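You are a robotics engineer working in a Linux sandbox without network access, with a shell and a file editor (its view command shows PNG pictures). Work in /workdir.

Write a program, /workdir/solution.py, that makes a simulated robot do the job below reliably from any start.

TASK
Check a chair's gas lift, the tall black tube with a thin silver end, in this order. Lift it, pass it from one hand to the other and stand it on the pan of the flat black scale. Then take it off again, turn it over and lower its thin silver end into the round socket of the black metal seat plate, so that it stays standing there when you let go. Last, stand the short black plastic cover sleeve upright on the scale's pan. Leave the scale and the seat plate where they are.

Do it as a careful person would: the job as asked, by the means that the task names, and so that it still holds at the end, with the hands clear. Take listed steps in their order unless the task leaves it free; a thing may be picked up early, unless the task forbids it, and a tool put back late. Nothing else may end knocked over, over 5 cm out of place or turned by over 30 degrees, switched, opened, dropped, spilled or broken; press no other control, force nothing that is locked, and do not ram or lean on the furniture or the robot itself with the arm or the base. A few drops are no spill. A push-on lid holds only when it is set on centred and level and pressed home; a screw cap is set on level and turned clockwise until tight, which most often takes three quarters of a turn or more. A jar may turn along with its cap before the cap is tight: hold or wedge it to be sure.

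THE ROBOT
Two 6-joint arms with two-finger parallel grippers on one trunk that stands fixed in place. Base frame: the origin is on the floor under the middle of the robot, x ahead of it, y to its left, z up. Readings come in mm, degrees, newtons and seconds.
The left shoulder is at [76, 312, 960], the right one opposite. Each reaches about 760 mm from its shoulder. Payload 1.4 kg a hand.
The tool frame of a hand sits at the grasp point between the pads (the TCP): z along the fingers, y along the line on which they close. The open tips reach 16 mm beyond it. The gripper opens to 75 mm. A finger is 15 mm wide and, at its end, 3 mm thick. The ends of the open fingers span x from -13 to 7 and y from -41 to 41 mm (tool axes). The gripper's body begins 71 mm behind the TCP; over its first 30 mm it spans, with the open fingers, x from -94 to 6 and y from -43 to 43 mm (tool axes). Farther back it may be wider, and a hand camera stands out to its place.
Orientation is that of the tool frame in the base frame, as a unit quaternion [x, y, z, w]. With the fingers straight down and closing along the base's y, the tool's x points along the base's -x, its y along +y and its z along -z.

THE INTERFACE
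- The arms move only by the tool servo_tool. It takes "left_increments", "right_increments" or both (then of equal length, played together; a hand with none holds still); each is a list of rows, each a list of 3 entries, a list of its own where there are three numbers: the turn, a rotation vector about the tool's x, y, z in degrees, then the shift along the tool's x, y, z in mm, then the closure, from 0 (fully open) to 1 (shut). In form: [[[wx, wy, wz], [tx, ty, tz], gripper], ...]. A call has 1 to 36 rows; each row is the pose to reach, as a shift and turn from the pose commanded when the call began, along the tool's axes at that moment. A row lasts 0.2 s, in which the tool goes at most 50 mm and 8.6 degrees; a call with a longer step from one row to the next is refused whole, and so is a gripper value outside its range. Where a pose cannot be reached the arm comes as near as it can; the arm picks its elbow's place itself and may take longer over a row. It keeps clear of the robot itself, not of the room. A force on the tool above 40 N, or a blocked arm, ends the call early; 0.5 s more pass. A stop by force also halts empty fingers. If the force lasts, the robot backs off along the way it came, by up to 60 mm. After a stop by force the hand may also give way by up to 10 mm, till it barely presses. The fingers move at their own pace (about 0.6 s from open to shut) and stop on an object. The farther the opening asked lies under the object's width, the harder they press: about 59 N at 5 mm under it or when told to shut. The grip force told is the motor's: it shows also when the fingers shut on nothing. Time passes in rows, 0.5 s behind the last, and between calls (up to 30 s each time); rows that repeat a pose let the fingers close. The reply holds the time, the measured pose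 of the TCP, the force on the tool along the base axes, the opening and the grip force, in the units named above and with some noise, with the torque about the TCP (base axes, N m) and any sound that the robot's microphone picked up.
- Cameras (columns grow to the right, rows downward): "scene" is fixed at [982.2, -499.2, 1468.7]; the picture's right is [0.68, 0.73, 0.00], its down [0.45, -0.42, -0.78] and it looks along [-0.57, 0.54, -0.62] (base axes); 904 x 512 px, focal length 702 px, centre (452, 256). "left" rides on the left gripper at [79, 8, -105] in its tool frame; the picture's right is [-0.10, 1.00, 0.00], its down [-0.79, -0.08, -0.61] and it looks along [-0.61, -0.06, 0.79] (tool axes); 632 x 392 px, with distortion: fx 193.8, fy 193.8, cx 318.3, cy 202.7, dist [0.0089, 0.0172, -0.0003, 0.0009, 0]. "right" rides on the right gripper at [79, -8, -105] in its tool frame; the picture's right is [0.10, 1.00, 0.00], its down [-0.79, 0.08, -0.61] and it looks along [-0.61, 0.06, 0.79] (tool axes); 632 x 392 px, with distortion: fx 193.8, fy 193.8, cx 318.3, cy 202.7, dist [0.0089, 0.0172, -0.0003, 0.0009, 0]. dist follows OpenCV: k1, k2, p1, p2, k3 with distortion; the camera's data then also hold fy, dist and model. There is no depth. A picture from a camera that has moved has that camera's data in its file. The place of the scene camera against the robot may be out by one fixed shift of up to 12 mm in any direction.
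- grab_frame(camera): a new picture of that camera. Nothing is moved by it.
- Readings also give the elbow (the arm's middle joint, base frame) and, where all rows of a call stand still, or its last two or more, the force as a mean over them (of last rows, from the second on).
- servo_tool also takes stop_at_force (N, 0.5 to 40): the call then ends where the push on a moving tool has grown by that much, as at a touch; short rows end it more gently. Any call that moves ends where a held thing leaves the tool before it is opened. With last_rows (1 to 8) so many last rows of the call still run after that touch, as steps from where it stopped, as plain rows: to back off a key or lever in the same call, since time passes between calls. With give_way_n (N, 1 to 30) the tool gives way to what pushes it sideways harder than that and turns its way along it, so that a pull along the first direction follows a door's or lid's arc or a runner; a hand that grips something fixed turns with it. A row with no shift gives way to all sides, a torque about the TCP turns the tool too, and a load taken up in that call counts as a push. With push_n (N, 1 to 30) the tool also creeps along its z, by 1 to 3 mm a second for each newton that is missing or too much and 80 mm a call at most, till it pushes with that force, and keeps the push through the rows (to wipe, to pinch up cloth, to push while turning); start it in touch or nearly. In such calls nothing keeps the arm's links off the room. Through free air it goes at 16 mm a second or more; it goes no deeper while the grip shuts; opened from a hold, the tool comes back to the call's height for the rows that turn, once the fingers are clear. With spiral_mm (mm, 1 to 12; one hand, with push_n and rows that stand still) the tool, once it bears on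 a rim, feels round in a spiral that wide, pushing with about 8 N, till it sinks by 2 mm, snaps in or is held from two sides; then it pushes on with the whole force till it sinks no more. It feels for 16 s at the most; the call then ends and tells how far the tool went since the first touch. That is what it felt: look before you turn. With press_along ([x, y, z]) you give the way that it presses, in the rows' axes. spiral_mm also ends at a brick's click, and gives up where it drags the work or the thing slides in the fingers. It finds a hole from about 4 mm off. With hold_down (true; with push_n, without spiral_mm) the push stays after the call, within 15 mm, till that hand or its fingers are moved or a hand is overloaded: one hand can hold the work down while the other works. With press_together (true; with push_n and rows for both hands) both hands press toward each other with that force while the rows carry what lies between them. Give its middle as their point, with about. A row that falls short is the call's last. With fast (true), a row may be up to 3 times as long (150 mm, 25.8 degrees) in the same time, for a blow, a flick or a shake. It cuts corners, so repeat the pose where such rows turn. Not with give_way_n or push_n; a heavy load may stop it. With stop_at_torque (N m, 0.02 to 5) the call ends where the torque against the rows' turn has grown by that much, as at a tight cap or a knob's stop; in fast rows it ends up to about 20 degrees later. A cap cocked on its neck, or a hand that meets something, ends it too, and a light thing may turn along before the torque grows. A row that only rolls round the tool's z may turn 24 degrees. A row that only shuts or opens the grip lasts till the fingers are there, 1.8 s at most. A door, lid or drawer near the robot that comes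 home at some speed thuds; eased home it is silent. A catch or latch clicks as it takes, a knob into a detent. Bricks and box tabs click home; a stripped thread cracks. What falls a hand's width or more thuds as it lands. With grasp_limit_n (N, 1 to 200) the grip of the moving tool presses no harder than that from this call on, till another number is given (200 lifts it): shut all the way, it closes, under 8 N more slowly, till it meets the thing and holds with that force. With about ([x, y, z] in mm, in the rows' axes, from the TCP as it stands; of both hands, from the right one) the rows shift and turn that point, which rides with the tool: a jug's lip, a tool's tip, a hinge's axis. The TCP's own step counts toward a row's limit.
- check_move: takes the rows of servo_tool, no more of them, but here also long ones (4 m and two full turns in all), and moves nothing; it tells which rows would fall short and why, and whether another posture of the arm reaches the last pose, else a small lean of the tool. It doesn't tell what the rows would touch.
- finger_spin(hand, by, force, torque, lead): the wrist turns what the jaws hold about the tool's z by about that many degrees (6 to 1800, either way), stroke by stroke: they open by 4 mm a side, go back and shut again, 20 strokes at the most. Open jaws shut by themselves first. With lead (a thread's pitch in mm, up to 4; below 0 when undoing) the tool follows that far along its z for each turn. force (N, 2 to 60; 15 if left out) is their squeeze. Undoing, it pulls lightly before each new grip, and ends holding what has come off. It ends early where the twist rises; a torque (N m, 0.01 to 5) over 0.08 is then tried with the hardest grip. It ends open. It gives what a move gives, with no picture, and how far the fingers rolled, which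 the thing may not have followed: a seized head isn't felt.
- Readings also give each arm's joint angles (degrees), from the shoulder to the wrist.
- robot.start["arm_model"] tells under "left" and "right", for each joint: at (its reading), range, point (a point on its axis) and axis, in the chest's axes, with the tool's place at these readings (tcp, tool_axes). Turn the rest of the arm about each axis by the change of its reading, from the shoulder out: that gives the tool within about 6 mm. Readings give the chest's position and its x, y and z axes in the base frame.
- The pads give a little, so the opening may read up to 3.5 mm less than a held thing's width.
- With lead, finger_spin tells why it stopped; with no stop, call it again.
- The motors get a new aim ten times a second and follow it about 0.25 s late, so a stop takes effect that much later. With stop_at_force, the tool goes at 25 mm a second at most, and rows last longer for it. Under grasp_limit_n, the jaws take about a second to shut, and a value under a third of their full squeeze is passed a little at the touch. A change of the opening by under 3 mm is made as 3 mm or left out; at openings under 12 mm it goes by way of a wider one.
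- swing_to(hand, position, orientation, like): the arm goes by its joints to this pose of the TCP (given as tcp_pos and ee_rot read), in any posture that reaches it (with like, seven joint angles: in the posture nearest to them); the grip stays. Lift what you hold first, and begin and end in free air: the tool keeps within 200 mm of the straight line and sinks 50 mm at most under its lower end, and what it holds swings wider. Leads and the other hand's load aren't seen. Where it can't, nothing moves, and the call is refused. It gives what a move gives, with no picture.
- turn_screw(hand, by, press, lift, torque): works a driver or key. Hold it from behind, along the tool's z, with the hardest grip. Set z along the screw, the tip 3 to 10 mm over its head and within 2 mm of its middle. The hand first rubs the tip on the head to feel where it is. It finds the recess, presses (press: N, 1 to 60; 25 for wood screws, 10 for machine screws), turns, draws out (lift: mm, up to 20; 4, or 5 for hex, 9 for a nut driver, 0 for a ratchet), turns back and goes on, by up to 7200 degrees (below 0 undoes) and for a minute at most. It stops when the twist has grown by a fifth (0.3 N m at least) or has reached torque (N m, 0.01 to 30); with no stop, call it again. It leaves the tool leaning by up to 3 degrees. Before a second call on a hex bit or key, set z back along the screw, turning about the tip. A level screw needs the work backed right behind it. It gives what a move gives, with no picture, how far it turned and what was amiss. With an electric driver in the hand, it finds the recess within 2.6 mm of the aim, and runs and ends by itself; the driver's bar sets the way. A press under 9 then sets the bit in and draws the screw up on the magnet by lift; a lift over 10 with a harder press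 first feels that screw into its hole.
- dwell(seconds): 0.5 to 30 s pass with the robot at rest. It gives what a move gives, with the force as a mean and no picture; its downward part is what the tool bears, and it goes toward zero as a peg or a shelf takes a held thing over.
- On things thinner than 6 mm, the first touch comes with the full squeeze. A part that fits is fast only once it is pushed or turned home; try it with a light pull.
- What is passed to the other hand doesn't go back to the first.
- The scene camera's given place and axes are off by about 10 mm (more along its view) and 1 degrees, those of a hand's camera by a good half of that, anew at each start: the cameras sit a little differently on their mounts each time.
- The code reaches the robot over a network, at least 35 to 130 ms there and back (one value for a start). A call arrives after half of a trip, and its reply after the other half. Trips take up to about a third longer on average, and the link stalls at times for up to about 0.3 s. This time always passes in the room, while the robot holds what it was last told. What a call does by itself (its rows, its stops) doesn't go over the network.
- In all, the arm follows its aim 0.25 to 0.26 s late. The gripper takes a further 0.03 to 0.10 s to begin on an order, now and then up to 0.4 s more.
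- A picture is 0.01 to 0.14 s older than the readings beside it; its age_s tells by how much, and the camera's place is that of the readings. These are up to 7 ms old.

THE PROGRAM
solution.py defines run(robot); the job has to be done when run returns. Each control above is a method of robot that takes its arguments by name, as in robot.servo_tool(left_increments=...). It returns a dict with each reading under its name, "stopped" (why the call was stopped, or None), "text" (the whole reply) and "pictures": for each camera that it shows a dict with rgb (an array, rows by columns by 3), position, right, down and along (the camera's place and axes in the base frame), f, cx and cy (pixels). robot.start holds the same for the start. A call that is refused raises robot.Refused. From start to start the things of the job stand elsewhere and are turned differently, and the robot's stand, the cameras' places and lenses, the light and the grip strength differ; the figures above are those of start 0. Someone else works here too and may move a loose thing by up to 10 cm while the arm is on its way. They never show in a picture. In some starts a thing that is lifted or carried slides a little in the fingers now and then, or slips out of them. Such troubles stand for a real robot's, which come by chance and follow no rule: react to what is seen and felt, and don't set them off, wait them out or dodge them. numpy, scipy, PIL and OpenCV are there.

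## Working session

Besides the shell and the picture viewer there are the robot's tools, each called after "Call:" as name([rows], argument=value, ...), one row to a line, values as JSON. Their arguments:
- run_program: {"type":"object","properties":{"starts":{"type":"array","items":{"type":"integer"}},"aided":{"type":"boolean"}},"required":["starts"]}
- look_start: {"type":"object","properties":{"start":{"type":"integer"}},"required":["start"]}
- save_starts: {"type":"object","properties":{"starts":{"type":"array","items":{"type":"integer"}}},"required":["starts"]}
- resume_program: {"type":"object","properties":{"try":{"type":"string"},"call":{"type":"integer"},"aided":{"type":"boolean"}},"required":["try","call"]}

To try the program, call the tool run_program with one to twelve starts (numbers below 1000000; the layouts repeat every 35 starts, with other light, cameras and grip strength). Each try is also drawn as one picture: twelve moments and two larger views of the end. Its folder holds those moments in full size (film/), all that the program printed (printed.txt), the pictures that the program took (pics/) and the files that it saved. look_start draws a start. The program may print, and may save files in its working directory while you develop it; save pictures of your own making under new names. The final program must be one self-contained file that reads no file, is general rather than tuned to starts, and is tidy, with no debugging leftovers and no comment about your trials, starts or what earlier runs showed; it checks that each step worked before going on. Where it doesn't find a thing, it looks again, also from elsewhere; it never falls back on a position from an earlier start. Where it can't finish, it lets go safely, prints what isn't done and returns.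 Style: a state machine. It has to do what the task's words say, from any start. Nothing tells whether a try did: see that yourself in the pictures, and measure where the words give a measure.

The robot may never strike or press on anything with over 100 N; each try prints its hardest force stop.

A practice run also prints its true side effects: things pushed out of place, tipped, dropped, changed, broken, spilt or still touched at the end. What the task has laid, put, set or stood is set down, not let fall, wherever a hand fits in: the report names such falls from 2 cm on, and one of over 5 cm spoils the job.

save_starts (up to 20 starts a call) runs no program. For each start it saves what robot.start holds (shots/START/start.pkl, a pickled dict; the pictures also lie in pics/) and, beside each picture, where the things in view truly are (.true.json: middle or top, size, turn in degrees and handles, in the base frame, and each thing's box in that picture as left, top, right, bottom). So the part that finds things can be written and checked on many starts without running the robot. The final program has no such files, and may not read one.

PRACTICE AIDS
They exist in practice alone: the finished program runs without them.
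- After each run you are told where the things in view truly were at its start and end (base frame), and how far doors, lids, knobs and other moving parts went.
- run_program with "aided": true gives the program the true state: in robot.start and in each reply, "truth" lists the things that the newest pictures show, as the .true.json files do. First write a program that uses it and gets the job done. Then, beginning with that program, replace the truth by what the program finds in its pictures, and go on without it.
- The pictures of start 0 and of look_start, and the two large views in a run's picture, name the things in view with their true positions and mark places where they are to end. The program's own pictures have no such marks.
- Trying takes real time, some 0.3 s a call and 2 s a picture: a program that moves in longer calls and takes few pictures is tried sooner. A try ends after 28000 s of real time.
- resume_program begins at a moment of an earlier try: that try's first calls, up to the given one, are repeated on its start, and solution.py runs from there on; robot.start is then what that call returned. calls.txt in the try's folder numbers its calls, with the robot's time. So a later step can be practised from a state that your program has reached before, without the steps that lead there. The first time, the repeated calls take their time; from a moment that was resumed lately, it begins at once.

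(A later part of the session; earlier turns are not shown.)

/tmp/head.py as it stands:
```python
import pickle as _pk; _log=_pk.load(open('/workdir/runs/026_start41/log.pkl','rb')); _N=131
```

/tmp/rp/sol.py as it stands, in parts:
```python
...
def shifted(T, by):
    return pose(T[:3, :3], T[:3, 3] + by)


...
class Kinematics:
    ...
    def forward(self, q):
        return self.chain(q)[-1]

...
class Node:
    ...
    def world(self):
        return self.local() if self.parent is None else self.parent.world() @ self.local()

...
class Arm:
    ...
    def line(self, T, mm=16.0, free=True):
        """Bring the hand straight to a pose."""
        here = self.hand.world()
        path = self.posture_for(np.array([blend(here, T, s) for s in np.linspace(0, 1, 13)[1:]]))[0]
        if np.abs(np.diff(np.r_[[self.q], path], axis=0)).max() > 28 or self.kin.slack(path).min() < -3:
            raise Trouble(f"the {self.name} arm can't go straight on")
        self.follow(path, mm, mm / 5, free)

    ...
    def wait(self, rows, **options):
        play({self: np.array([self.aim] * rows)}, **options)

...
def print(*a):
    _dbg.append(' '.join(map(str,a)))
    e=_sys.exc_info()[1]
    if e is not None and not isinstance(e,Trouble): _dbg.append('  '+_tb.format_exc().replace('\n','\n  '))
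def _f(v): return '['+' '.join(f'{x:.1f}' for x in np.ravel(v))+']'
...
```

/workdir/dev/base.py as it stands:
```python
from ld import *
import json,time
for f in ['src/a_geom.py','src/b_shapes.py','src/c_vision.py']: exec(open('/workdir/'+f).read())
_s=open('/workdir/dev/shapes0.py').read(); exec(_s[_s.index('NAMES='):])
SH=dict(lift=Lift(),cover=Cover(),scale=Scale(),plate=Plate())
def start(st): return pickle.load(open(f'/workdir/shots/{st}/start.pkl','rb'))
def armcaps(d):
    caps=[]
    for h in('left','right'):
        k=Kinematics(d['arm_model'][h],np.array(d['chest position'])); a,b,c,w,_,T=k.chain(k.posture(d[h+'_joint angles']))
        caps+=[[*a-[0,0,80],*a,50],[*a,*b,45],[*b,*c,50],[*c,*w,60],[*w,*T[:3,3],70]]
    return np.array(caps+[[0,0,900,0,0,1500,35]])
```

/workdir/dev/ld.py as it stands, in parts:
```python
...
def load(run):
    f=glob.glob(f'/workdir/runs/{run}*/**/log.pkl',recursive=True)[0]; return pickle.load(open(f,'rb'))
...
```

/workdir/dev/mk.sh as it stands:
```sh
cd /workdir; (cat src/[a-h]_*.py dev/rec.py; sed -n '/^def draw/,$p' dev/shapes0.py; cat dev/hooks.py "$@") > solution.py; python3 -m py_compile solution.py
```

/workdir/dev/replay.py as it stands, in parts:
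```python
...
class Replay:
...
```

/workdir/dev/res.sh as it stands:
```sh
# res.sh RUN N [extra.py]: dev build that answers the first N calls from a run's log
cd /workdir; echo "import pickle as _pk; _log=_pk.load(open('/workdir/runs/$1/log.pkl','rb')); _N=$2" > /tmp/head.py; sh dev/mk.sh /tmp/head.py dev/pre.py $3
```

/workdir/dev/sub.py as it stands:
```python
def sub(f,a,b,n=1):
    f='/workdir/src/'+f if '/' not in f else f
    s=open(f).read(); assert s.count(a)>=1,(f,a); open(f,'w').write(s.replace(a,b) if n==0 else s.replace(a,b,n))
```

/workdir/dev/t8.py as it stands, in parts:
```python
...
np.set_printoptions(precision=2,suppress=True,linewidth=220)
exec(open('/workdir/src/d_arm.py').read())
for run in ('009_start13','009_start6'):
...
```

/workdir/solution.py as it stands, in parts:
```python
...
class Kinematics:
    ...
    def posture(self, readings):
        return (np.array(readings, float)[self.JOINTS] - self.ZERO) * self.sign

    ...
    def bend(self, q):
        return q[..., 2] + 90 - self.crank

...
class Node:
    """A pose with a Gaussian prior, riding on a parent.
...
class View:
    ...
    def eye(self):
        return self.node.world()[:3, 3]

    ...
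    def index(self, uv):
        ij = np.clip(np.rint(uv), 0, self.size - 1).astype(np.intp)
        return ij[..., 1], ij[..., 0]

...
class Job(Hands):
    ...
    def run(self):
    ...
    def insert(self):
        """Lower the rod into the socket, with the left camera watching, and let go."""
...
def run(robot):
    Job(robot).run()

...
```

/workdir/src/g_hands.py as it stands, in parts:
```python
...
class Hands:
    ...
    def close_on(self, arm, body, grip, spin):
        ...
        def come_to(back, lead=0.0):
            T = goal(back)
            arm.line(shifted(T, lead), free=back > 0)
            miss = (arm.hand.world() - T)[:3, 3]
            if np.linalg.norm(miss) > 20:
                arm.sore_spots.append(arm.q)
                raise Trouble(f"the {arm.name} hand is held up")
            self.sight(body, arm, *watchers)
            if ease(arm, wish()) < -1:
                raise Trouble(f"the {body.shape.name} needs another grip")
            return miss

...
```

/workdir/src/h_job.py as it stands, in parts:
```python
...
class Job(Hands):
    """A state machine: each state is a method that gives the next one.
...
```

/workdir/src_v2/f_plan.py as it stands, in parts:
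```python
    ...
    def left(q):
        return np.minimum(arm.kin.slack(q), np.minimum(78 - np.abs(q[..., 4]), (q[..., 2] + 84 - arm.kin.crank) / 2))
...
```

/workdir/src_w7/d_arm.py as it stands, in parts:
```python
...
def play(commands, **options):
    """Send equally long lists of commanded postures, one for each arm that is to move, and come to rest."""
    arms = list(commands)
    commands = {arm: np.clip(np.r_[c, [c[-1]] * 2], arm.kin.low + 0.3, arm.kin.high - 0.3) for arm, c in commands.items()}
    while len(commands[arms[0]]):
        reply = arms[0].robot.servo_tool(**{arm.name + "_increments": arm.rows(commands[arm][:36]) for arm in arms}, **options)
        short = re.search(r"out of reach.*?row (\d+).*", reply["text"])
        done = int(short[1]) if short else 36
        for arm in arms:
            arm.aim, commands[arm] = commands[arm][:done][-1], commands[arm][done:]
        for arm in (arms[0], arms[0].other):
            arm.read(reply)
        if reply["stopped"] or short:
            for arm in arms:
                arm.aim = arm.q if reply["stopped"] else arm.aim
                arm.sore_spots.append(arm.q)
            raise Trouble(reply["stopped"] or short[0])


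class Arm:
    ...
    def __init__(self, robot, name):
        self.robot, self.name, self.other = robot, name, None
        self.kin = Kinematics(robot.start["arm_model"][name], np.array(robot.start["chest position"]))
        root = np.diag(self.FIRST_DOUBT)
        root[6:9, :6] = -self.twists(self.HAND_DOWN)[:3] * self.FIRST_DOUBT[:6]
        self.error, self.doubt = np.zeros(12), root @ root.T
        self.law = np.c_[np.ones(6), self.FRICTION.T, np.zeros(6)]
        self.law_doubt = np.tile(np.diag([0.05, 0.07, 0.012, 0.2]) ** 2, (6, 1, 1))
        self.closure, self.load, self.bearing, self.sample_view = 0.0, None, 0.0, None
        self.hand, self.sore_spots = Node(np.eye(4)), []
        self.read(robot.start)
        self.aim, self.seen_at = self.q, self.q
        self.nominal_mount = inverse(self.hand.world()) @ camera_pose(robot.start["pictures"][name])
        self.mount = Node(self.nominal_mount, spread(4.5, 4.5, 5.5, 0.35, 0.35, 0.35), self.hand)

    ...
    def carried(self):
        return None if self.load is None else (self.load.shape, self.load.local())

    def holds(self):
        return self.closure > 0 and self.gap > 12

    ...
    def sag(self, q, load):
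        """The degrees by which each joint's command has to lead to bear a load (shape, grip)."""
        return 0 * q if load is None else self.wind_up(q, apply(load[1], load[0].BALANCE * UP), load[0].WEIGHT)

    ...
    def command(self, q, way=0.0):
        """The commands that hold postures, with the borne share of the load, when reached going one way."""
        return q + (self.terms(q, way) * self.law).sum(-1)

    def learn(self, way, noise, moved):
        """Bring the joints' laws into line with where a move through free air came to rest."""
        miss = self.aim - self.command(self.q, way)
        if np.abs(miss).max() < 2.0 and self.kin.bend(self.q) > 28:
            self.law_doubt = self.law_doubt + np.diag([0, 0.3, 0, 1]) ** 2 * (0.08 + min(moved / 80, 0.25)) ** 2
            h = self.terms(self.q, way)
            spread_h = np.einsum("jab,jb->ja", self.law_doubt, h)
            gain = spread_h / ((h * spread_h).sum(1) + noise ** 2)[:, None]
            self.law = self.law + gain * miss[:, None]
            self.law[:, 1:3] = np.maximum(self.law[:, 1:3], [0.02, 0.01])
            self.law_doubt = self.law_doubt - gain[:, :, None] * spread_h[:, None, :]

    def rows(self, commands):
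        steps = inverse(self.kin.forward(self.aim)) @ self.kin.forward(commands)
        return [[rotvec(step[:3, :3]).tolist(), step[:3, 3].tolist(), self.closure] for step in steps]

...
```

```bash
cd /workdir && grep -h "Trouble in" runs/0{1,2}*/printed.txt | sed 's/[0-9.]\+/N/g' | sort | uniq -c | sort -rn | cut -c1-200 | head -50; cat dev/pre.py; cat dev/hooks.py; cat dev/rec.py
```

```text
     38 Trouble in take_cover: no hand reaches the cover sleeve
     19 Trouble in take_lift: no hand reaches the gas lift
     18 Trouble in pass_over: the hands find no place to meet
      8 Trouble in take_lift: the gas lift isn't seen where it should be
      7 Trouble in take_lift: stopped in row N (right hand): the held thing left the tool; the commanded pose is now t
      4 Trouble in take_lift: stopped in row N (left hand): the held thing left the tool; the commanded pose is now th
      4 Trouble in take_cover: the cover sleeve has been moved
      4 Trouble in recover: out of reach, approached as far as the arm can: row N (row N: joint N at its end (N is at 
      3 Trouble in take_cover: the left fingers didn't close on the cover sleeve
      3 Trouble in recover: the cover sleeve has been moved
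      1 Trouble in unseat: the seat plate has been moved
      1 Trouble in take_cover: the right fingers didn't close on the cover sleeve
      1 Trouble in take_cover: the left hand is held up
      1 Trouble in take_cover: stopped in row N (right hand): the held thing left the tool; the commanded pose is now 
      1 Trouble in take_cover: stopped in row N (right hand): the arm was blocked (hand on something outside); the com
      1 Trouble in take_cover: stopped in row N (right hand): the arm was blocked (forearm on something outside); the 
      1 Trouble in stand_cover: the cover sleeve isn't seen where it should be
      1 Trouble in recover: the cover sleeve has left the fingers
      1 Trouble in lay_down: the seat plate has been moved
      1 Trouble in lay_down: stopped in row N (right hand): the held thing left the tool; the commanded pose is now t
      1 Trouble in insert: stopped in row N (right hand): the held thing left the tool; the commanded pose is now the 
      1 Trouble in insert: out of reach, approached as far as the arm can: row N (row N: joint N at its end (N is at t

# ---- resume helper: answers the first _N calls from a log
class _Pre:
    def __init__(s,robot): s._r=robot; s.start=_log[0][2]; s.Refused=robot.Refused; s.i=0
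    def __getattr__(s,name):
        def g(**k):
            s.i+=1
            if s.i<=_N: assert _log[s.i][0]==name; return _log[s.i][2]
            return getattr(s._r,name)(**k)
        return g
class _Done(BaseException): pass
_run=run
def run(robot):
    try: _run(_Pre(robot))
    except _Done: pass

# ---- development hooks
import traceback as _tb, functools as _ft, sys as _sys
np.set_printoptions(suppress=True,linewidth=200,precision=1)
import builtins as _bi
_dbg=[]
def print(*a):
    _dbg.append(' '.join(map(str,a)))
    e=_sys.exc_info()[1]
    if e is not None and not isinstance(e,Trouble): _dbg.append('  '+_tb.format_exc().replace('\n','\n  '))
def _f(v): return '['+' '.join(f'{x:.1f}' for x in np.ravel(v))+']'
_look=World.look
def _hook_look(W,*c):
    t0=_tm.process_time(); out=_look(W,*c); r=W.robot; n=len(r.log)-1
    tr={}
    for e in r.log[-len(c)-1:]:
        for t in e[2].get('truth',[]): tr[t['name']]=t
    s=f'  L{n} '+''.join(x[0] for x in W.views)+' '+' '.join(k.name[:2]+':'+'/'.join('-' if a is None else f'{a*100:.0f}' for a in [W.shown(b,v) for v in W.views.values()]) for k,b in W.things.items())
    held=any(a.load is not None for a in W.arms.values())
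    for k,name,mid in((Lift,'gas lift',145),(Cover,'gas lift cover',31)):
        if k in W.things and (k is Lift)!=(Lift in W.things and Plate in W.things and W.in_socket() and (held or W.things[Lift].parent is None and _state[0] in('take_cover','stand_cover','inspect'))):
            b=W.things[k]; T=b.world(); p=apply(T,[0,0,mid]); s+=f' | {_f(p)} t{angle_between(T[:3,2],UP):.1f}'
            if name in tr: s+=f" err {_f(p-tr[name]['centre'])} {tr[name]['tilt']}"
            if b.parent: G=inverse(b.local()); s+=f' s{G[2,3]:.0f} dip{-np.degrees(np.arcsin(G[2,2])):.0f} dep{G[:2,3]@unit(G[:2,2]):.0f}'
            if k is Lift and T[2,2]<-.9 and Plate in W.things: s+=' tip '+_f(W.tip())
    print(s+f' {_tm.process_time()-t0:.1f}s')
    cv2.imwrite(f'v{n:03d}.jpg',np.hstack([cv2.copyMakeBorder(draw(v,W.sightings,z=1),0,512-v.rgb.shape[0],0,0,0) for v in W.views.values()])[...,::-1])
    return out
World.look=_hook_look
def _wrap(cls,name,after=None,before=None):
    f=getattr(cls,name)
    @_ft.wraps(f)
    def g(s,*a,**k):
        if before: before(s,*a)
        out=f(s,*a,**k)
        if after: after(s,out,*a)
        return out
    setattr(cls,name,g)
def _pose_err(a,T): H=a.hand.world(); return _f(H[:3,3]-T[:3,3])+_f(rotvec(H[:3,:3]@T[:3,:3].T))
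def _tip(a):
    if a.load is not None and isinstance(a.load.shape,Lift) and a.load.world()[2,2]<-.9: return ' tip '+_f(_job[0].world.tip())
    return ''
_wrap(Arm,'line',lambda a,o,T,*r:print(f'  {len(a.robot.log)-1} line',a.name[0],_pose_err(a,T)+_tip(a)))
_wrap(Arm,'grip',lambda a,o,c:print(f'  {len(a.robot.log)-1} grip',a.name[0],c,a.gap))
_wrap(Arm,'follow',lambda a,o,p,mm=28,*r:mm>20 and print(f'  {len(a.robot.log)-1} go',a.name[0],len(p),np.round(p[-1]).astype(int).tolist(),_pose_err(a,a.pose_at(p[-1]))))
_wrap(Hands,'hold_for',lambda s,o,a,*r:print('  hold',a.name,round(o[0],1),None if o[1] is None else _f(inverse(o[1])[:3,3])+f' dip {-np.degrees(np.arcsin(inverse(o[1])[2,2])):.0f}'))
_wrap(World,'find',lambda s,o,sh,*r:print('  find',sh.name,round(o[0],2),_f(o[1][:3,3])+_f(o[1][:3,2])))
_wrap(World,'reconsider',lambda s,o:o and print('  reconsidered'))
_wrap(World,'calibrate_mount',lambda s,o,a,v:print('  mount',a.name,round(o,2),_f(a.mount.root@a.mount.z)))
_state=['']; _job=[None]
def _enter(s,n):
    _state[0]=n; print('STATE',n,len(s.left.robot.log)-1,'t',max(e[2].get('t',0) for e in s.left.robot.log))
for _n in 'survey search chart take_lift pass_over weigh stand_aside lay_down insert fetch_cover unseat take_cover stand_cover inspect recover drag_lift check_load give_up'.split():
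    _wrap(Job,_n,before=lambda s,_n=_n:_enter(s,_n))
def run(robot):
    robot=Recorder(robot); job=None
    try:
        job=_job[0]=Job(robot); job.run()
    except Exception: print('EXC',_tb.format_exc().splitlines()[-1]); print('  '+_tb.format_exc().replace('\n','\n  '))
    finally:
        robot.save()
        if job:
            W=job.world; cv2.imwrite('bare.png',W.bare.T[::-1,::-1].astype(np.uint8)*255)
            for a in job.arms: print(' ',a.name,'law',_f(a.law.T*10),'err',_f(a.error))
        open('dbg.txt','w').write('\n'.join(_dbg)+'\n')
        _bi.print('\n'.join(l[:110] for l in _dbg if not l.startswith((' ','STATE'))).replace('The gas lift is weighed and stands in the socket; the cover sleeve stands on the scale.','OK')[-600:])

# ---- development recorder
import pickle as _pk, time as _tm
class Recorder:
    def __init__(s, robot):
        s._r = robot; s.start = robot.start; s.Refused = robot.Refused; s.log = [('start', {}, s._slim(robot.start), None)]; s.tag=None
    def _slim(s, out):
        o = {k: v for k, v in out.items() if k != 'pictures'}
        o['pictures'] = {}
        for c, p in dict(out.get('pictures') or {}).items():
            o['pictures'][c] = dict(p)
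        return o
    def __getattr__(s, name):
        f = getattr(s._r, name)
        def g(*a, **k):
            t=_tm.time(); out = f(*a, **k)
            o = s._slim(out); o['real']=_tm.time()-t
            s.log.append((name, k, o, s.tag))
            return out
        return g
    def save(s, name='log.pkl'):
        _pk.dump(s.log, open(name, 'wb'))
```

```bash
cd /workdir && cat src/a_geom.py
```

```text
import re
from contextlib import contextmanager, suppress

import cv2
import numpy as np
from scipy.spatial.transform import Rotation

UP = np.array([0.0, 0.0, 1.0])


# ---------------------------------------------------------------- geometry

def unit(v):
    v = np.asarray(v, float)
    return v / np.maximum(np.linalg.norm(v, axis=-1, keepdims=True), 1e-12)


def rot(vec):
    """Rotation matrix of a rotation vector in degrees."""
    return cv2.Rodrigues(np.radians(np.asarray(vec, float)).reshape(3, 1))[0]


def rotvec(R):
    """Rotation vector, in degrees, of a rotation matrix."""
    return np.degrees(Rotation.from_matrix(R).as_rotvec())


def turn_about(axis, angle):
    """Rotation matrices about a base axis (0, 1, 2) for an array of angles in degrees."""
    a = np.radians(np.asarray(angle, float))
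    i, j = (axis + 1) % 3, (axis + 2) % 3
    R = np.zeros(a.shape + (3, 3))
    R[..., axis, axis] = 1
    R[..., i, i] = R[..., j, j] = np.cos(a)
    R[..., j, i] = np.sin(a)
    R[..., i, j] = -np.sin(a)
    return R


def align(a, b):
    """The smallest rotation that takes direction a to direction b."""
    a, b = unit(a), unit(b)
    c = np.cross(a, b)
    return rot(unit(c) * np.degrees(np.arctan2(np.linalg.norm(c), a @ b)))


def angle_between(a, b):
    return float(np.degrees(np.arccos(np.clip(unit(a) @ unit(b), -1, 1))))


def pose(R=None, p=None):
    T = np.eye(4)
    if R is not None:
        T[:3, :3] = R
    if p is not None:
        T[:3, 3] = p
    return T


def inverse(T):
    return pose(T[:3, :3].T, -T[:3, :3].T @ T[:3, 3])


def apply(T, points):
    return np.asarray(points, float) @ T[:3, :3].T + T[:3, 3]


def shifted(T, by):
    return pose(T[:3, :3], T[:3, 3] + by)


def turned(T, R, about):
    """T turned by R (base axes) about a point."""
    return pose(R @ T[:3, :3], about + R @ (T[:3, 3] - about))


def blend(A, B, s):
    R = A[:3, :3] @ rot(s * rotvec(A[:3, :3].T @ B[:3, :3]))
    return pose(R, A[:3, 3] + s * (B[:3, 3] - A[:3, 3]))


def gap_between(A, B):
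    """Distance and angle between two poses."""
    return np.linalg.norm(A[:3, 3] - B[:3, 3]), np.linalg.norm(rotvec(A[:3, :3].T @ B[:3, :3]))


LEVEL = np.array([[0.0, 0, 1], [0, 1, 0], [-1, 0, 0]])


def tool_axes(heading, dip, roll=0.0):
    """Tool axes with the fingers toward a heading and dipped; at roll 0 the camera hangs below."""
    return turn_about(2, heading) @ turn_about(1, dip) @ turn_about(0, roll) @ LEVEL


class Kinematics:
    """Closed-form kinematics of one arm.

    A posture is [yaw, shoulder, elbow, wrist pitch, wrist yaw, roll] in degrees; at zero the
    upper arm stands upright and the forearm and the fingers point ahead."""

    JOINTS = [0, 1, 3, 4, 5, 6]
    ZERO = np.array([0.0, 0, 90, 0, 90, 0])
    LEAST_BEND = 12.0

    def __init__(self, model, chest):
        at, points, axes, ranges = (np.array(model[k], float)[self.JOINTS]
                                    for k in ("at", "point", "axis", "range"))
        T, P, A = np.eye(4), [], []
        for i in range(6):
            P.append(apply(T, points[i]))
            A.append(T[:3, :3] @ axes[i])
            T = T @ turned(np.eye(4), rot(unit(axes[i]) * (self.ZERO[i] - at[i])), points[i])
        tcp = apply(T, model["tcp"])
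        self.sign = np.sign([A[0][2], A[1][1], A[2][1], A[3][1], A[4][2], A[5][0]])
        self.low, self.high = np.sort((ranges - self.ZERO[:, None]) * self.sign[:, None], axis=1).T
        self.foot = np.array([P[0][0], P[0][1], P[1][2]]) + chest
        self.out = P[1][0] - P[0][0]
        self.upper = P[2][2] - P[1][2]
        fore = P[3] - P[2]
        self.fore = np.hypot(fore[0], fore[2])
        self.crank = np.degrees(np.arctan2(fore[2], fore[0]))
        self.wrist = P[4][0] - P[3][0]
        self.hand = np.array([P[5][2] - tcp[2], 0, tcp[0] - P[4][0]])

    def posture(self, readings):
        return (np.array(readings, float)[self.JOINTS] - self.ZERO) * self.sign

    def chain(self, q):
        """Shoulder, elbow, wrist pitch and wrist yaw points, the wrist link's axes, the tool pose."""
        q = np.asarray(q, float)
        yaw = turn_about(2, q[..., 0])
        shoulder = self.foot + yaw[..., 0] * self.out
        elbow = shoulder + (yaw @ turn_about(1, q[..., 1]))[..., 2] * self.upper
        pitch = elbow + (yaw @ turn_about(1, q[..., 1] + q[..., 2] - self.crank))[..., 0] * self.fore
        link = yaw @ turn_about(1, q[..., 1:4].sum(-1))
        centre = pitch + link[..., 0] * self.wrist
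        T = np.zeros(q.shape[:-1] + (4, 4))
        T[..., :3, :3] = link @ turn_about(2, q[..., 4]) @ turn_about(0, q[..., 5]) @ LEVEL
        T[..., :3, 3] = centre + T[..., :3, :3] @ self.hand
        T[..., 3, 3] = 1
        return shoulder, elbow, pitch, centre, link, T

    def forward(self, q):
        return self.chain(q)[-1]

    def solve(self, T):
        """Elbow-up postures for tool poses, and by how many mm each pose is out of reach.

        A straight elbow is hard to hold, so it keeps a least bend."""
        R = T[..., :3, :3]
        centre = T[..., :3, 3] - R @ self.hand - self.foot
        yaw = np.degrees(np.arctan2(centre[..., 1], centre[..., 0]))
        M = turn_about(2, -yaw) @ R @ LEVEL.T
        dip = np.arctan2(-M[..., 2, 0], M[..., 0, 0])
        side = np.degrees(np.arcsin(np.clip(M[..., 1, 0], -1, 1)))
        roll = np.degrees(np.arctan2(-M[..., 1, 2], M[..., 1, 1]))
        r = np.hypot(centre[..., 0], centre[..., 1]) - self.out - self.wrist * np.cos(dip)
        h = centre[..., 2] + self.wrist * np.sin(dip)
        d = np.hypot(r, h)
        cosine = (d * d - self.upper ** 2 - self.fore ** 2) / (2 * self.upper * self.fore)
        bend = np.arccos(np.clip(cosine, -1, np.cos(np.radians(self.LEAST_BEND))))
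        across, along = self.fore * np.sin(bend), self.upper + self.fore * np.cos(bend)
        shoulder = np.degrees(np.arctan2(r, h) - np.arctan2(across, along))
        elbow = np.degrees(bend) - 90 + self.crank
        q = np.stack([yaw, shoulder, elbow, np.degrees(dip) - shoulder - elbow, side, roll], -1)
        return q, np.maximum(d - np.hypot(across, along), 0)

    def bend(self, q):
        return q[..., 2] + 90 - self.crank

    def slack(self, q):
        """Degrees left to the nearest joint limit."""
        return np.minimum(q - self.low, self.high - q).min(-1)
```

```bash
cd /workdir && python3 - <<'E'
import pickle,glob,re,numpy as np
np.set_printoptions(suppress=True,precision=1,linewidth=200)
log=pickle.load(open('runs/027_start41/log.pkl','rb'))
for i in range(217,232):
    n,k,o,_=log[i]
    if n=='servo_tool':
        key=[x for x in k if 'incre' in x][0]
        print(i,key,len(k[key]),np.array(k[key][-1][0]),np.array(k[key][-1][1]),o['t'],o['right_tcp_pos'],o['right_joint angles'],o['stopped'])
print(log[220][2]['text'])
E
ls runs | tail -30
```

```text
217 left_increments 32 [-33.   19.1 -54. ] [ 153.2  224.4 -428.1] 454.1 [710.4, 30.6, 965.4] [26.5, 61.3, 0.0, 63.2, -37.1, 88.7, 1.8] None
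218 right_increments 26 [ 1.2 -2.7  3.8] [-39.1  81.6 -11.9] 459.8 [654.8, 92.2, 972.5] [35.0, 56.6, 0.0, 71.1, -41.0, 97.4, 2.1] None
219 right_increments 21 [-0.3  2.1 -1.5] [ 31.8 -15.9  -3.7] 464.6 [660.9, 84.3, 963.5] [34.0, 57.6, 0.0, 71.1, -41.8, 96.3, 1.8] None
220 right_increments 21 [-0.6 -1.   0.8] [-92.   11.7  22.1] 469.9 [652.4, 82.8, 986.1] [34.1, 52.1, 0.0, 68.0, -25.0, 95.7, 2.0] stopped in row 21 (right hand): the arm was blocked; the commanded pose is now the measured one
221 left_increments 7 [0. 0. 0.] [0. 0. 0.] 471.8 [652.3, 83.0, 985.3] [34.1, 52.1, 0.0, 68.1, -25.1, 95.7, 2.0] None
222 right_increments 9 [ -0.5 -19.8   1.9] [-133.6    2.3   -9.6] 474.2 [655.0, 82.4, 1000.4] [34.0, 51.8, 0.0, 69.2, -30.1, 95.7, 1.8] None
226 left_increments 7 [0. 0. 0.] [0. 0. 0.] 477.8 [655.0, 82.4, 1000.9] [34.0, 51.8, 0.0, 69.2, -30.1, 95.7, 1.8] None
227 right_increments 9 [-0.1 -4.5  0.2] [-17.9  -1.1   0.7] 480.1 [655.6, 82.5, 1021.2] [33.9, 51.1, 0.0, 70.5, -35.6, 95.7, 1.7] None
228 right_increments 17 [-0.2 -6.3  0.6] [-90.1   3.8  10.7] 484.6 [640.4, 72.8, 988.1] [34.0, 48.1, 0.0, 71.9, -22.0, 95.7, 1.9] stopped in row 17 (right hand): the arm was blocked; the commanded pose is now the measured one
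229 left_increments 7 [0. 0. 0.] [0. 0. 0.] 486.6 [638.1, 71.1, 975.5] [34.0, 48.4, 0.0, 72.6, -20.9, 95.7, 1.9] None
230 right_increments 9 [ -0.3 -17.2   1.6] [-115.6    0.9  -10.2] 488.9 [638.8, 71.3, 1070.5] [34.0, 43.0, 0.0, 74.8, -33.3, 96.0, 1.5] None
t: 469.9
left_tcp_pos: [221.9, 443.7, 1098.4]
left_ee_rot: [-0.351, 0.918, 0.065, 0.172]
left_ft_force: [0.6, 0.5, 1.3]
left_mean force: [0.95, 0.4, -0.4]
left_wrist_torque: [-0.04, 0.01, -0.01]
left_finger_gap: 74.6
left_gripper_force: 0.1
left_joint angles: [-41.7, -15.2, 0.0, 89.6, 84.4, 90.0, 0.2]
left_elbow: [22.9, 267.0, 1215.2]
right_tcp_pos: [652.4, 82.8, 986.1]
right_ee_rot: [-0.171, 0.717, 0.174, 0.652]
right_ft_force: [-11.4, -7.9, -5.2]
right_mean force: [0.54, 0.21, -13.73]
right_wrist_torque: [0.13, -0.23, -0.06]
right_finger_gap: 49.3
right_gripper_force: 53.9
right_joint angles: [34.1, 52.1, 0.0, 68.0, -25.0, 95.7, 2.0]
right_elbow: [248.9, -171.9, 1122.0]
right joints allow a turn about the tool's z of: [110.0, -120.0]
chest position: [0.1, -0.1, 959.7]
chest axes: [[1.0, 0.0, -0.0001], [0.0, 1.0, 0.0], [0.0001, 0.0, 1.0]]
stops so far: 1
stopped in row 21 (right hand): the arm was blocked; the commanded pose is now the measured one
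020_start54
021_start40
022_start44
022_start46
022_start70
022_start89
023_start46
023_start48
023_start70
023_start89
024_start55
024_start57
024_start58
024_start59
024_start60
024_start61
024_start63
026_start37
026_start38
026_start41
026_start50
026_start52
026_start58
026_start59
026_start62
026_start64
026_start65
026_start66
026_start67
027_start41
```

```bash
cd /workdir && cat dev/replay.py && cat dev/t23.py && cat dev/sub.py && grep -n "" runs/027_start41/dbg.txt | sed -n '/fetch_cover/,$p' | cut -c1-190 | head -60
```

```text
"""replay(run): runs the current sources against the logged replies; returns the job at the point of divergence/end"""
from base import *
import sys,os,traceback
class End(Exception): pass
class Replay:
    class Refused(Exception): pass
    def __init__(s,log,stop=None): s.all=log; s.start=log[0][2]; s.log=[log[0]]; s.stop=stop or len(log)
    def __getattr__(s,name):
        def g(**k):
            i=len(s.log)
            if i>=min(len(s.all),s.stop): raise End(f'end at {i}')
            if s.all[i][0]!=name or (name=='grab_frame' and s.all[i][1]!=k): raise End(f'diverged at {i}: {name} vs {s.all[i][0]}')
            s.log.append(s.all[i]); return s.all[i][2]
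        return g
def replay(run,stop=None,own=True,hooks=False):
    d=glob.glob(f'/workdir/runs/{run}*')[0]
    src=open(d+'/solution.py').read() if own else open('/workdir/solution.py').read()
    if not hooks: src=src[:src.index('# ---- development hooks')]
    G={}; os.makedirs('/tmp/rp',exist_ok=True); os.chdir('/tmp/rp'); open('/tmp/rp/sol.py','w').write(src); exec(compile(src,'/tmp/rp/sol.py','exec'),G)
    r=Replay(load(run),stop); J=G['Job'](r); loc=[]
    try: J.run()
    except Exception as e:
        print('replay:',repr(e)); loc=[f.f_locals for f,_ in traceback.walk_tb(e.__traceback__)]
    return J,G,loc
from replay import *
d='/workdir/runs/027_start41'; src=open(d+'/solution.py').read(); src=src[:src.index('# ---- development hooks')]
G={}; exec(compile(src,'sol','exec'),G); r=Replay(load('027_start41'),275); J=G['Job'](r); a=J.right
np.set_printoptions(suppress=True,linewidth=200,precision=1)
rd=a.read
def read(reply):
    rd(reply); i=len(r.log)-1
    if i>196 and 'right_increments' in r.log[-1][1]:
        print(i,reply['t'],'q',a.q,'aim-q',a.aim-a.q,'exp',a.command(a.q)-a.q,'F',reply['right_ft_force'],'M',reply['right_wrist_torque'],(reply['stopped'] or '')[:30])
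a.read=read
G['print']=lambda *x:None
try: J.run()
except End: pass
print(r.log[220][2]['text'][-700:]); print(a.kin.low,a.kin.high)
def sub(f,a,b,n=1):
    f='/workdir/src/'+f if '/' not in f else f
    s=open(f).read(); assert s.count(a)>=1,(f,a); open(f,'w').write(s.replace(a,b) if n==0 else s.replace(a,b,n))
90:STATE fetch_cover 118 t 215.5
91:  hold left -24.5 [-15.0 0.0 60.0] dip 21
92:  hold right -41.7 [-26.0 0.0 64.5] dip 18
93:Trouble in fetch_cover: stopped in row 16 (right hand): the held thing left the tool; the commanded pose is now the measured one
94:STATE recover 119 t 224.6
95:  121 grip r 0.0 74.9
96:  122 line r [1.0 -1.1 1.5][0.1 -0.3 0.0]
97:  L125 slr se:95/-/- sc:96/-/- co:99/99/- 0.4s
98:STATE search 125 t 232.7
99:  L128 slr se:95/-/- sc:96/-/- co:99/99/- 0.4s
100:  find gas lift 0.38 [731.9 -514.6 715.0][0.0 0.0 1.0]
101:  find gas lift 0.75 [689.7 -726.6 739.8][0.2 1.0 0.0]
102:  find gas lift 0.28 [780.3 304.7 715.0][0.0 0.0 1.0]
103:  find gas lift 0.48 [669.6 597.6 739.8][-0.0 -1.0 0.0]
104:  find gas lift 0.41 [691.5 -732.8 715.0][0.0 0.0 1.0]
105:  find gas lift 0.57 [684.2 -727.3 739.8][0.2 1.0 0.0]
106:  L131 slr se:95/-/- sc:96/-/- co:99/99/- ga:87/-/80 | [723.3 -586.5 739.8] t90.0 err [-0.7 -0.5 -0.2] 90 1.2s
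107:STATE take_lift 131 t 232.7
108:  hold right -inf None
109:  hold right -inf None
110:  hold right -inf None
111:  hold left -inf None
112:  hold left -inf None
113:STATE drag_lift 131 t 232.7
114:  hold left -inf None
115:  hold right -19.1 [-11.0 -0.0 230.0] dip 25
116:  132 grip r 0.41333333333333333 43.8
117:  133 go r 1 [-11, 55, -20, 7, -27, 94] [2.4 2.0 4.3][-0.0 -0.7 0.5]
118:  L135 sr se:95/- sc:96/- co:99/- ga:-/66 | [723.5 -586.5 739.8] t90.0 err [-0.5 -0.5 -0.2] 90 0.5s
119:  136 go r 1 [-11, 61, -18, -2, -26, 93] [-3.4 1.8 -5.7][0.2 0.9 0.3]
120:  L138 sr se:95/- sc:96/- co:99/- ga:90/58 | [723.4 -586.1 739.8] t90.0 err [-0.6 -0.1 -0.2] 90 0.5s
121:  139 line r [-0.9 0.2 -0.2][-0.0 0.1 -0.1]
122:  L141 sr se:95/- sc:96/- co:99/- ga:88/76 | [723.6 -586.2 739.8] t90.0 err [-0.4 -0.2 -0.2] 90 0.5s
123:  142 line r [0.7 0.3 -0.3][0.1 -0.1 0.1]
124:  L144 sr se:95/- sc:96/- co:99/- ga:-/75 | [723.5 -586.2 739.8] t90.0 err [-0.5 -0.2 -0.2] 90 0.5s
125:  145 grip r 1.0 27.4
126:  148 line r [14.3 -4.9 10.9][-3.2 -2.5 1.5]
127:  150 grip r 0.0 75.0
128:  151 line r [-1.7 1.9 -2.8][0.3 0.7 0.0]
129:  L153 sr se:95/63 sc:96/- co:99/- ga:-/90 | [593.9 -565.3 739.8] t90.0 err [-1.1 -1.3 -0.2] 90 1.0s
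130:STATE take_lift 153 t 309.3
131:  hold right -inf None
132:  hold right -13.5 [-9.0 0.0 128.0] dip 18
133:  155 go r 1 [-18, 61, -45, 57, -16, -97] [-0.2 -0.3 -2.6][-0.1 0.2 -0.2]
134:  L157 sr se:96/88 sc:96/- co:99/- ga:82/74 | [594.5 -564.6 739.8] t90.0 err [-0.5 -0.6 -0.2] 90 0.6s
135:  158 go r 1 [-18, 62, -36, 46, -17, -97] [2.1 0.2 2.0][0.3 -0.3 0.2]
136:  L160 sr se:96/89 sc:96/- co:99/- ga:91/67 | [594.5 -564.2 739.8] t90.0 err [-0.5 -0.2 -0.2] 90 0.6s
137:  161 line r [3.2 -1.4 5.2][-0.4 -0.9 -0.1]
138:  L163 sr se:96/79 sc:96/- co:99/- ga:-/59 | [594.4 -564.6 739.8] t90.0 err [-0.6 -0.6 -0.2] 90 0.5s
139:  164 line r [1.0 -1.0 0.8][-0.2 -0.4 -0.2]
140:  L166 sr se:96/88 sc:96/- co:99/- ga:-/64 | [594.5 -564.7 739.8] t90.0 err [-0.5 -0.7 -0.2] 90 0.5s
141:  167 grip r 1.0 49.8
142:  169 line r [2.0 -0.8 6.0][-0.3 -0.8 -0.1]
143:  L171 sr se:96/85 sc:96/- co:99/- ga:-/86 | [598.3 -566.0 797.4] t91.2 err [-0.7 -1.0 2.4] 90 s129 dip18 dep-8 1.0s
144:STATE lay_down 171 t 340.6
145:  174 go r 2 [-56, 62, -33, 55, 21, 65] [-3.3 3.0 -3.9][0.8 0.7 0.0]
146:  L176 sr se:95/- sc:96/- co:99/- ga:88/91 | [416.1 -660.1 785.0] t84.9 err [1.1 0.9 0.0] 85 s131 dip23 dep-10 0.9s
147:  177 line r [-0.1 -0.6 1.8][-0.2 0.3 -0.1]
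148:  L179 sr se:95/- sc:96/- co:99/- ga:86/90 | [417.0 -662.4 756.2] t89.2 err [1.0 1.6 0.2] 89 s131 dip23 dep-10 0.9s
149:  180 line r [3.3 -3.3 9.1][-0.3 -1.1 0.1]
```

```bash
cd /workdir && cp -r src src_w8 && python3 - <<'E'
import sys; sys.path.insert(0,'dev')
from sub import sub
sub('d_arm.py','''        if reply["stopped"] or short:
            for arm in arms:
                arm.aim = arm.q if reply["stopped"] else arm.aim
                arm.sore_spots.append(arm.q)
''','''        if reply["stopped"] or short:
            for arm in arms:
                arm.held_up(bool(reply["stopped"]))
''')
sub('d_arm.py','''        self.hand, self.sore_spots = Node(np.eye(4)), []
''','''        self.hand, self.sore_spots, self.adrift = Node(np.eye(4)), [], False
''')
sub('d_arm.py','''        miss = self.aim - self.command(self.q, way)
        if np.abs(miss).max() < 2.0 and self.kin.bend(self.q) > 28:
''','''        miss = self.aim - self.command(self.q, way)
        if self.adrift and self.holds():
            self.aim, self.adrift = self.aim - miss, np.abs(miss).max() > 1.0
        elif np.abs(miss).max() < 2.0 and self.kin.bend(self.q) > 28:
''')
sub('d_arm.py','''    def rows(self, commands):
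''','''    def held_up(self, stopped=False):
        """Shun this posture. A stop makes the posture of that moment the command, and a load then sags from it."""
        self.sore_spots.append(self.q)
        if stopped:
            self.adrift = self.load is not None and self.holds()
            self.aim = self.command(self.q, -np.sign(self.sag(self.q, self.carried()))) if self.adrift else self.q

    def rows(self, commands):
''')
sub('g_hands.py','arm.sore_spots.append(arm.q)','arm.held_up()',0)
E
grep -n "held_up\|sore_spots" src/*.py; cat > dev/t25.py <<'E'
from replay import *
d='/workdir/runs/027_start41'; src=open(d+'/solution.py').read(); src=src[:src.index('# ---- development hooks')]
G={}; exec(compile(src,'sol','exec'),G); r=Replay(load('027_start41'),222); J=G['Job'](r); a=J.right
np.set_printoptions(suppress=True,linewidth=200,precision=1)
fo=a.follow
def follow(path,*x,**k):
    if len(r.log)>=218: print('goal',len(r.log),path[-1])
    return fo(path,*x,**k)
a.follow=follow
rd=a.read
def read(reply):
    rd(reply); i=len(r.log)-1
    if i>217:
        w=-np.sign(a.sag(a.q,a.carried()))
        print(i,'q',a.q,'aim',a.aim,'cmd(q)',a.command(a.q),'cmd(q,-)',a.command(a.q,w),'cmd(q,+)',a.command(a.q,-w))
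a.read=read
G['print']=lambda *x:None
try: J.run()
except End: pass
E
cd dev && timeout 500 python3 t25.py; sed -n '215,224p' ../runs/027_start41/calls.txt | cut -c1-200
```

```text
src/d_arm.py:41:                arm.held_up(bool(reply["stopped"]))
src/d_arm.py:71:        self.hand, self.sore_spots, self.adrift = Node(np.eye(4)), [], False
src/d_arm.py:198:    def held_up(self, stopped=False):
src/d_arm.py:200:        self.sore_spots.append(self.q)
src/f_plan.py:149:    sore = sum(np.exp(-(np.abs(q - spot).max(-1) / 15) ** 2) for spot in arm.sore_spots)
src/g_hands.py:127:                arm.held_up()
src/g_hands.py:152:            arm.held_up()
goal 218 [ 35.1  57.  -18.4 -41.4  -7.2   1.9]
218 q [ 35.   56.6 -18.9 -41.   -7.4   2.1] aim [ 35.1  50.7 -21.8 -54.6  -7.6   2.2] cmd(q) [ 34.8  51.9 -22.7 -53.4  -7.5   2.1] cmd(q,-) [ 34.8  53.4 -22.3 -52.6  -7.2   1.9] cmd(q,+) [ 34.8  50.3 -23.2 -54.2  -7.8   2.3]
goal 219 [ 34.   57.3 -19.  -41.2  -6.2   1.9]
219 q [ 34.   57.6 -18.9 -41.8  -6.3   1.8] aim [ 33.6  54.2 -22.9 -54.7  -5.9   1.6] cmd(q) [ 33.8  53.1 -22.3 -54.6  -6.3   1.7] cmd(q,-) [ 33.8  54.5 -21.8 -53.8  -6.    1.9] cmd(q,+) [ 33.8  51.7 -22.8 -55.4  -6.5   1.4]
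goal 220 [ 34.   51.5 -23.7 -30.7  -6.2   1.9]
220 q [ 34.1  52.1 -22.  -25.   -5.7   2. ] aim [ 34.1  45.5 -27.8 -42.2  -5.8   2. ] cmd(q) [ 34.   47.5 -25.5 -36.8  -5.7   1.9] cmd(q,-) [ 34.   48.8 -25.  -36.1  -5.4   2.1] cmd(q,+) [ 34.   46.2 -26.1 -37.5  -6.1   1.7]
221 q [ 34.1  52.1 -21.9 -25.1  -5.7   2. ] aim [ 34.1  52.1 -22.  -25.   -5.7   2. ] cmd(q) [ 34.   47.5 -25.4 -36.9  -5.7   1.9] cmd(q,-) [ 34.   48.8 -24.9 -36.2  -5.4   2.1] cmd(q,+) [ 34.   46.3 -26.  -37.6  -6.1   1.7]
215 445.6 s grab_frame
216 445.6 s grab_frame
217 454.1 s servo_tool
218 459.8 s servo_tool
219 464.6 s servo_tool
220 469.9 s servo_tool
221 471.8 s servo_tool
222 474.2 s servo_tool
223 474.2 s grab_frame
224 474.3 s grab_frame
```

```bash
cd /workdir && cat > /tmp/x1.py <<'E'

_rec=Job.recover
def _recover(s):
    r=s.left.robot
    if len(r.log)<215: return _rec(s)
    s.left.wait(5)
    a=s.right; last=r.log[-1][2]
    aim=a.command(a.q); T=a.kin.forward(aim)
    try:
        rep=r.swing_to(hand='right',position=T[:3,3].tolist(),orientation=Rotation.from_matrix(T[:3,:3]).as_quat().tolist(),like=list(last['right_joint angles']))
        q0=a.q; a.read(rep); a.aim=aim; a.adrift=False
        print('swing',last['t'],rep['t'],_f(q0),_f(a.q),_f(aim),rep['stopped'],rep['text'][-300:])
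    except Exception as e: print('refused',e)
    for k in range(3):
        try:
            a.line(shifted(a.hand.world(),[-15,-10,20]))
            print('miss',_f(a.aim-a.command(a.q)),_f(a.q))
        except Trouble as e: print('tr',e)
    raise _Done
Job.recover=_recover
E
sh dev/res.sh 027_start41 221 /tmp/x1.py
```

```text
(no output)
```

Call:
resume_program(try="027_start41", call=221, aided=true)

```text
start 41: the program ran to its end; ended at 512 s after 4 calls; force stops 0; side effects: gas lift is still touched; picture: runs/028_start41/film.png
truly, at the start (base frame, mm): gas lift middle [443.0, 257.0, 860.0], turned 24.0 degrees; parts scale pan top [493.0, 40.0, 733.0], turned -90.0 degrees; gas lift socket top [431.0, -276.0, 746.0], turned -80.0 degrees; gas lift cover middle [761.0, 47.0, 746.0], turned 56.0 degrees; parts scale tare button middle [389.0, -15.0, 734.0], slid to -0.0 (shut 0.0, open 2.0); parts scale middle [475.0, 40.0, 724.0], turned -90.0 degrees; seat plate middle [475.0, -268.0, 746.0], turned -80.0 degrees; tilt tension knob middle [526.0, -259.0, 764.0], turned to 0.0 degrees (shut 0.0, open 720.0)
truly, at the end (base frame, mm): gas lift middle [621.0, 54.0, 992.0], turned 55.0 degrees; parts scale pan top [493.0, 40.0, 733.0], turned -90.0 degrees; gas lift socket top [431.0, -276.0, 746.0], turned -80.0 degrees; gas lift cover middle [714.0, 102.0, 746.0], turned 53.0 degrees; inner sleeve of the cover middle [714.0, 102.0, 762.0], slid to -0.0 (shut 0.0, open 46.0); middle sleeve of the cover middle [714.0, 102.0, 754.0], slid to -0.0 (shut 0.0, open 46.0); parts scale middle [475.0, 40.0, 724.0], turned -90.0 degrees; parts scale tare button middle [389.0, -15.0, 734.0], slid to -0.0 (shut 0.0,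 open 2.0); tilt tension knob middle [526.0, -259.0, 764.0], turned to 0.0 degrees (shut 0.0, open 720.0)
truly, parts that move: parts scale tare button slides from 0 (shut) to 2 (open) mm: -0 at the start, -0 to -0 on the way, -0 at the end; tilt tension knob turns from 0 (shut) to 720 (open) degrees: 0 at the start, 0 to 0 on the way, 0 at the end; height lever turns from 0 (shut) to 6 (open) degrees: -0 at the start, -0 to -0 on the way, -0 at the end; inner sleeve of the cover slides from 0 (shut) to 46 (open) mm: -0 at the start, -0 to -0 on the way, -0 at the end; middle sleeve of the cover slides from 0 (shut) to 46 (open) mm: -0 at the start, -0 to -0 on the way, -0 at the end; driver bit turns from 0 (shut) to 360 (open) degrees: -0 at the start, -0 to -0 on the way, 0 at the end; top drawer slides from 0 (shut) to 380 (open) mm: 0 at the start, 0 to 0 on the way, 0 at the end; pack release turns from 0 (shut) to 12 (open) degrees: -0 at the start, -0 to -0 on the way, -0 at the end
Trouble in fetch_cover: stopped in row 16 (right hand): the held thing left the tool; the commanded pose is no
Trouble in fetch_cover: stopped in row 21 (right hand): the arm was blocked; the commanded pose is now the mea
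swing 471.8 502.6 [34.1 52.1 -21.9 -25.1 -5.7 2.0] [34.1 52.0 -22.3 -25.4 -5.7 1.8] [34.0 47.5 -25.4 -36.9 -5.
miss [0.0 -1.4 0.6 -0.8 -0.0 0.2] [34.1 46.6 -16.6 -25.3 -5.7 1.8]
miss [0.1 -1.3 0.5 0.7 -0.0 0.1] [34.1 41.0 -11.4 -24.6 -5.7 1.9]
miss [0.1 -1.2 0.6 0.6 -0.0 0.1] [34.1 35.5 -7.2 -23.1 -5.7 1.9]
```

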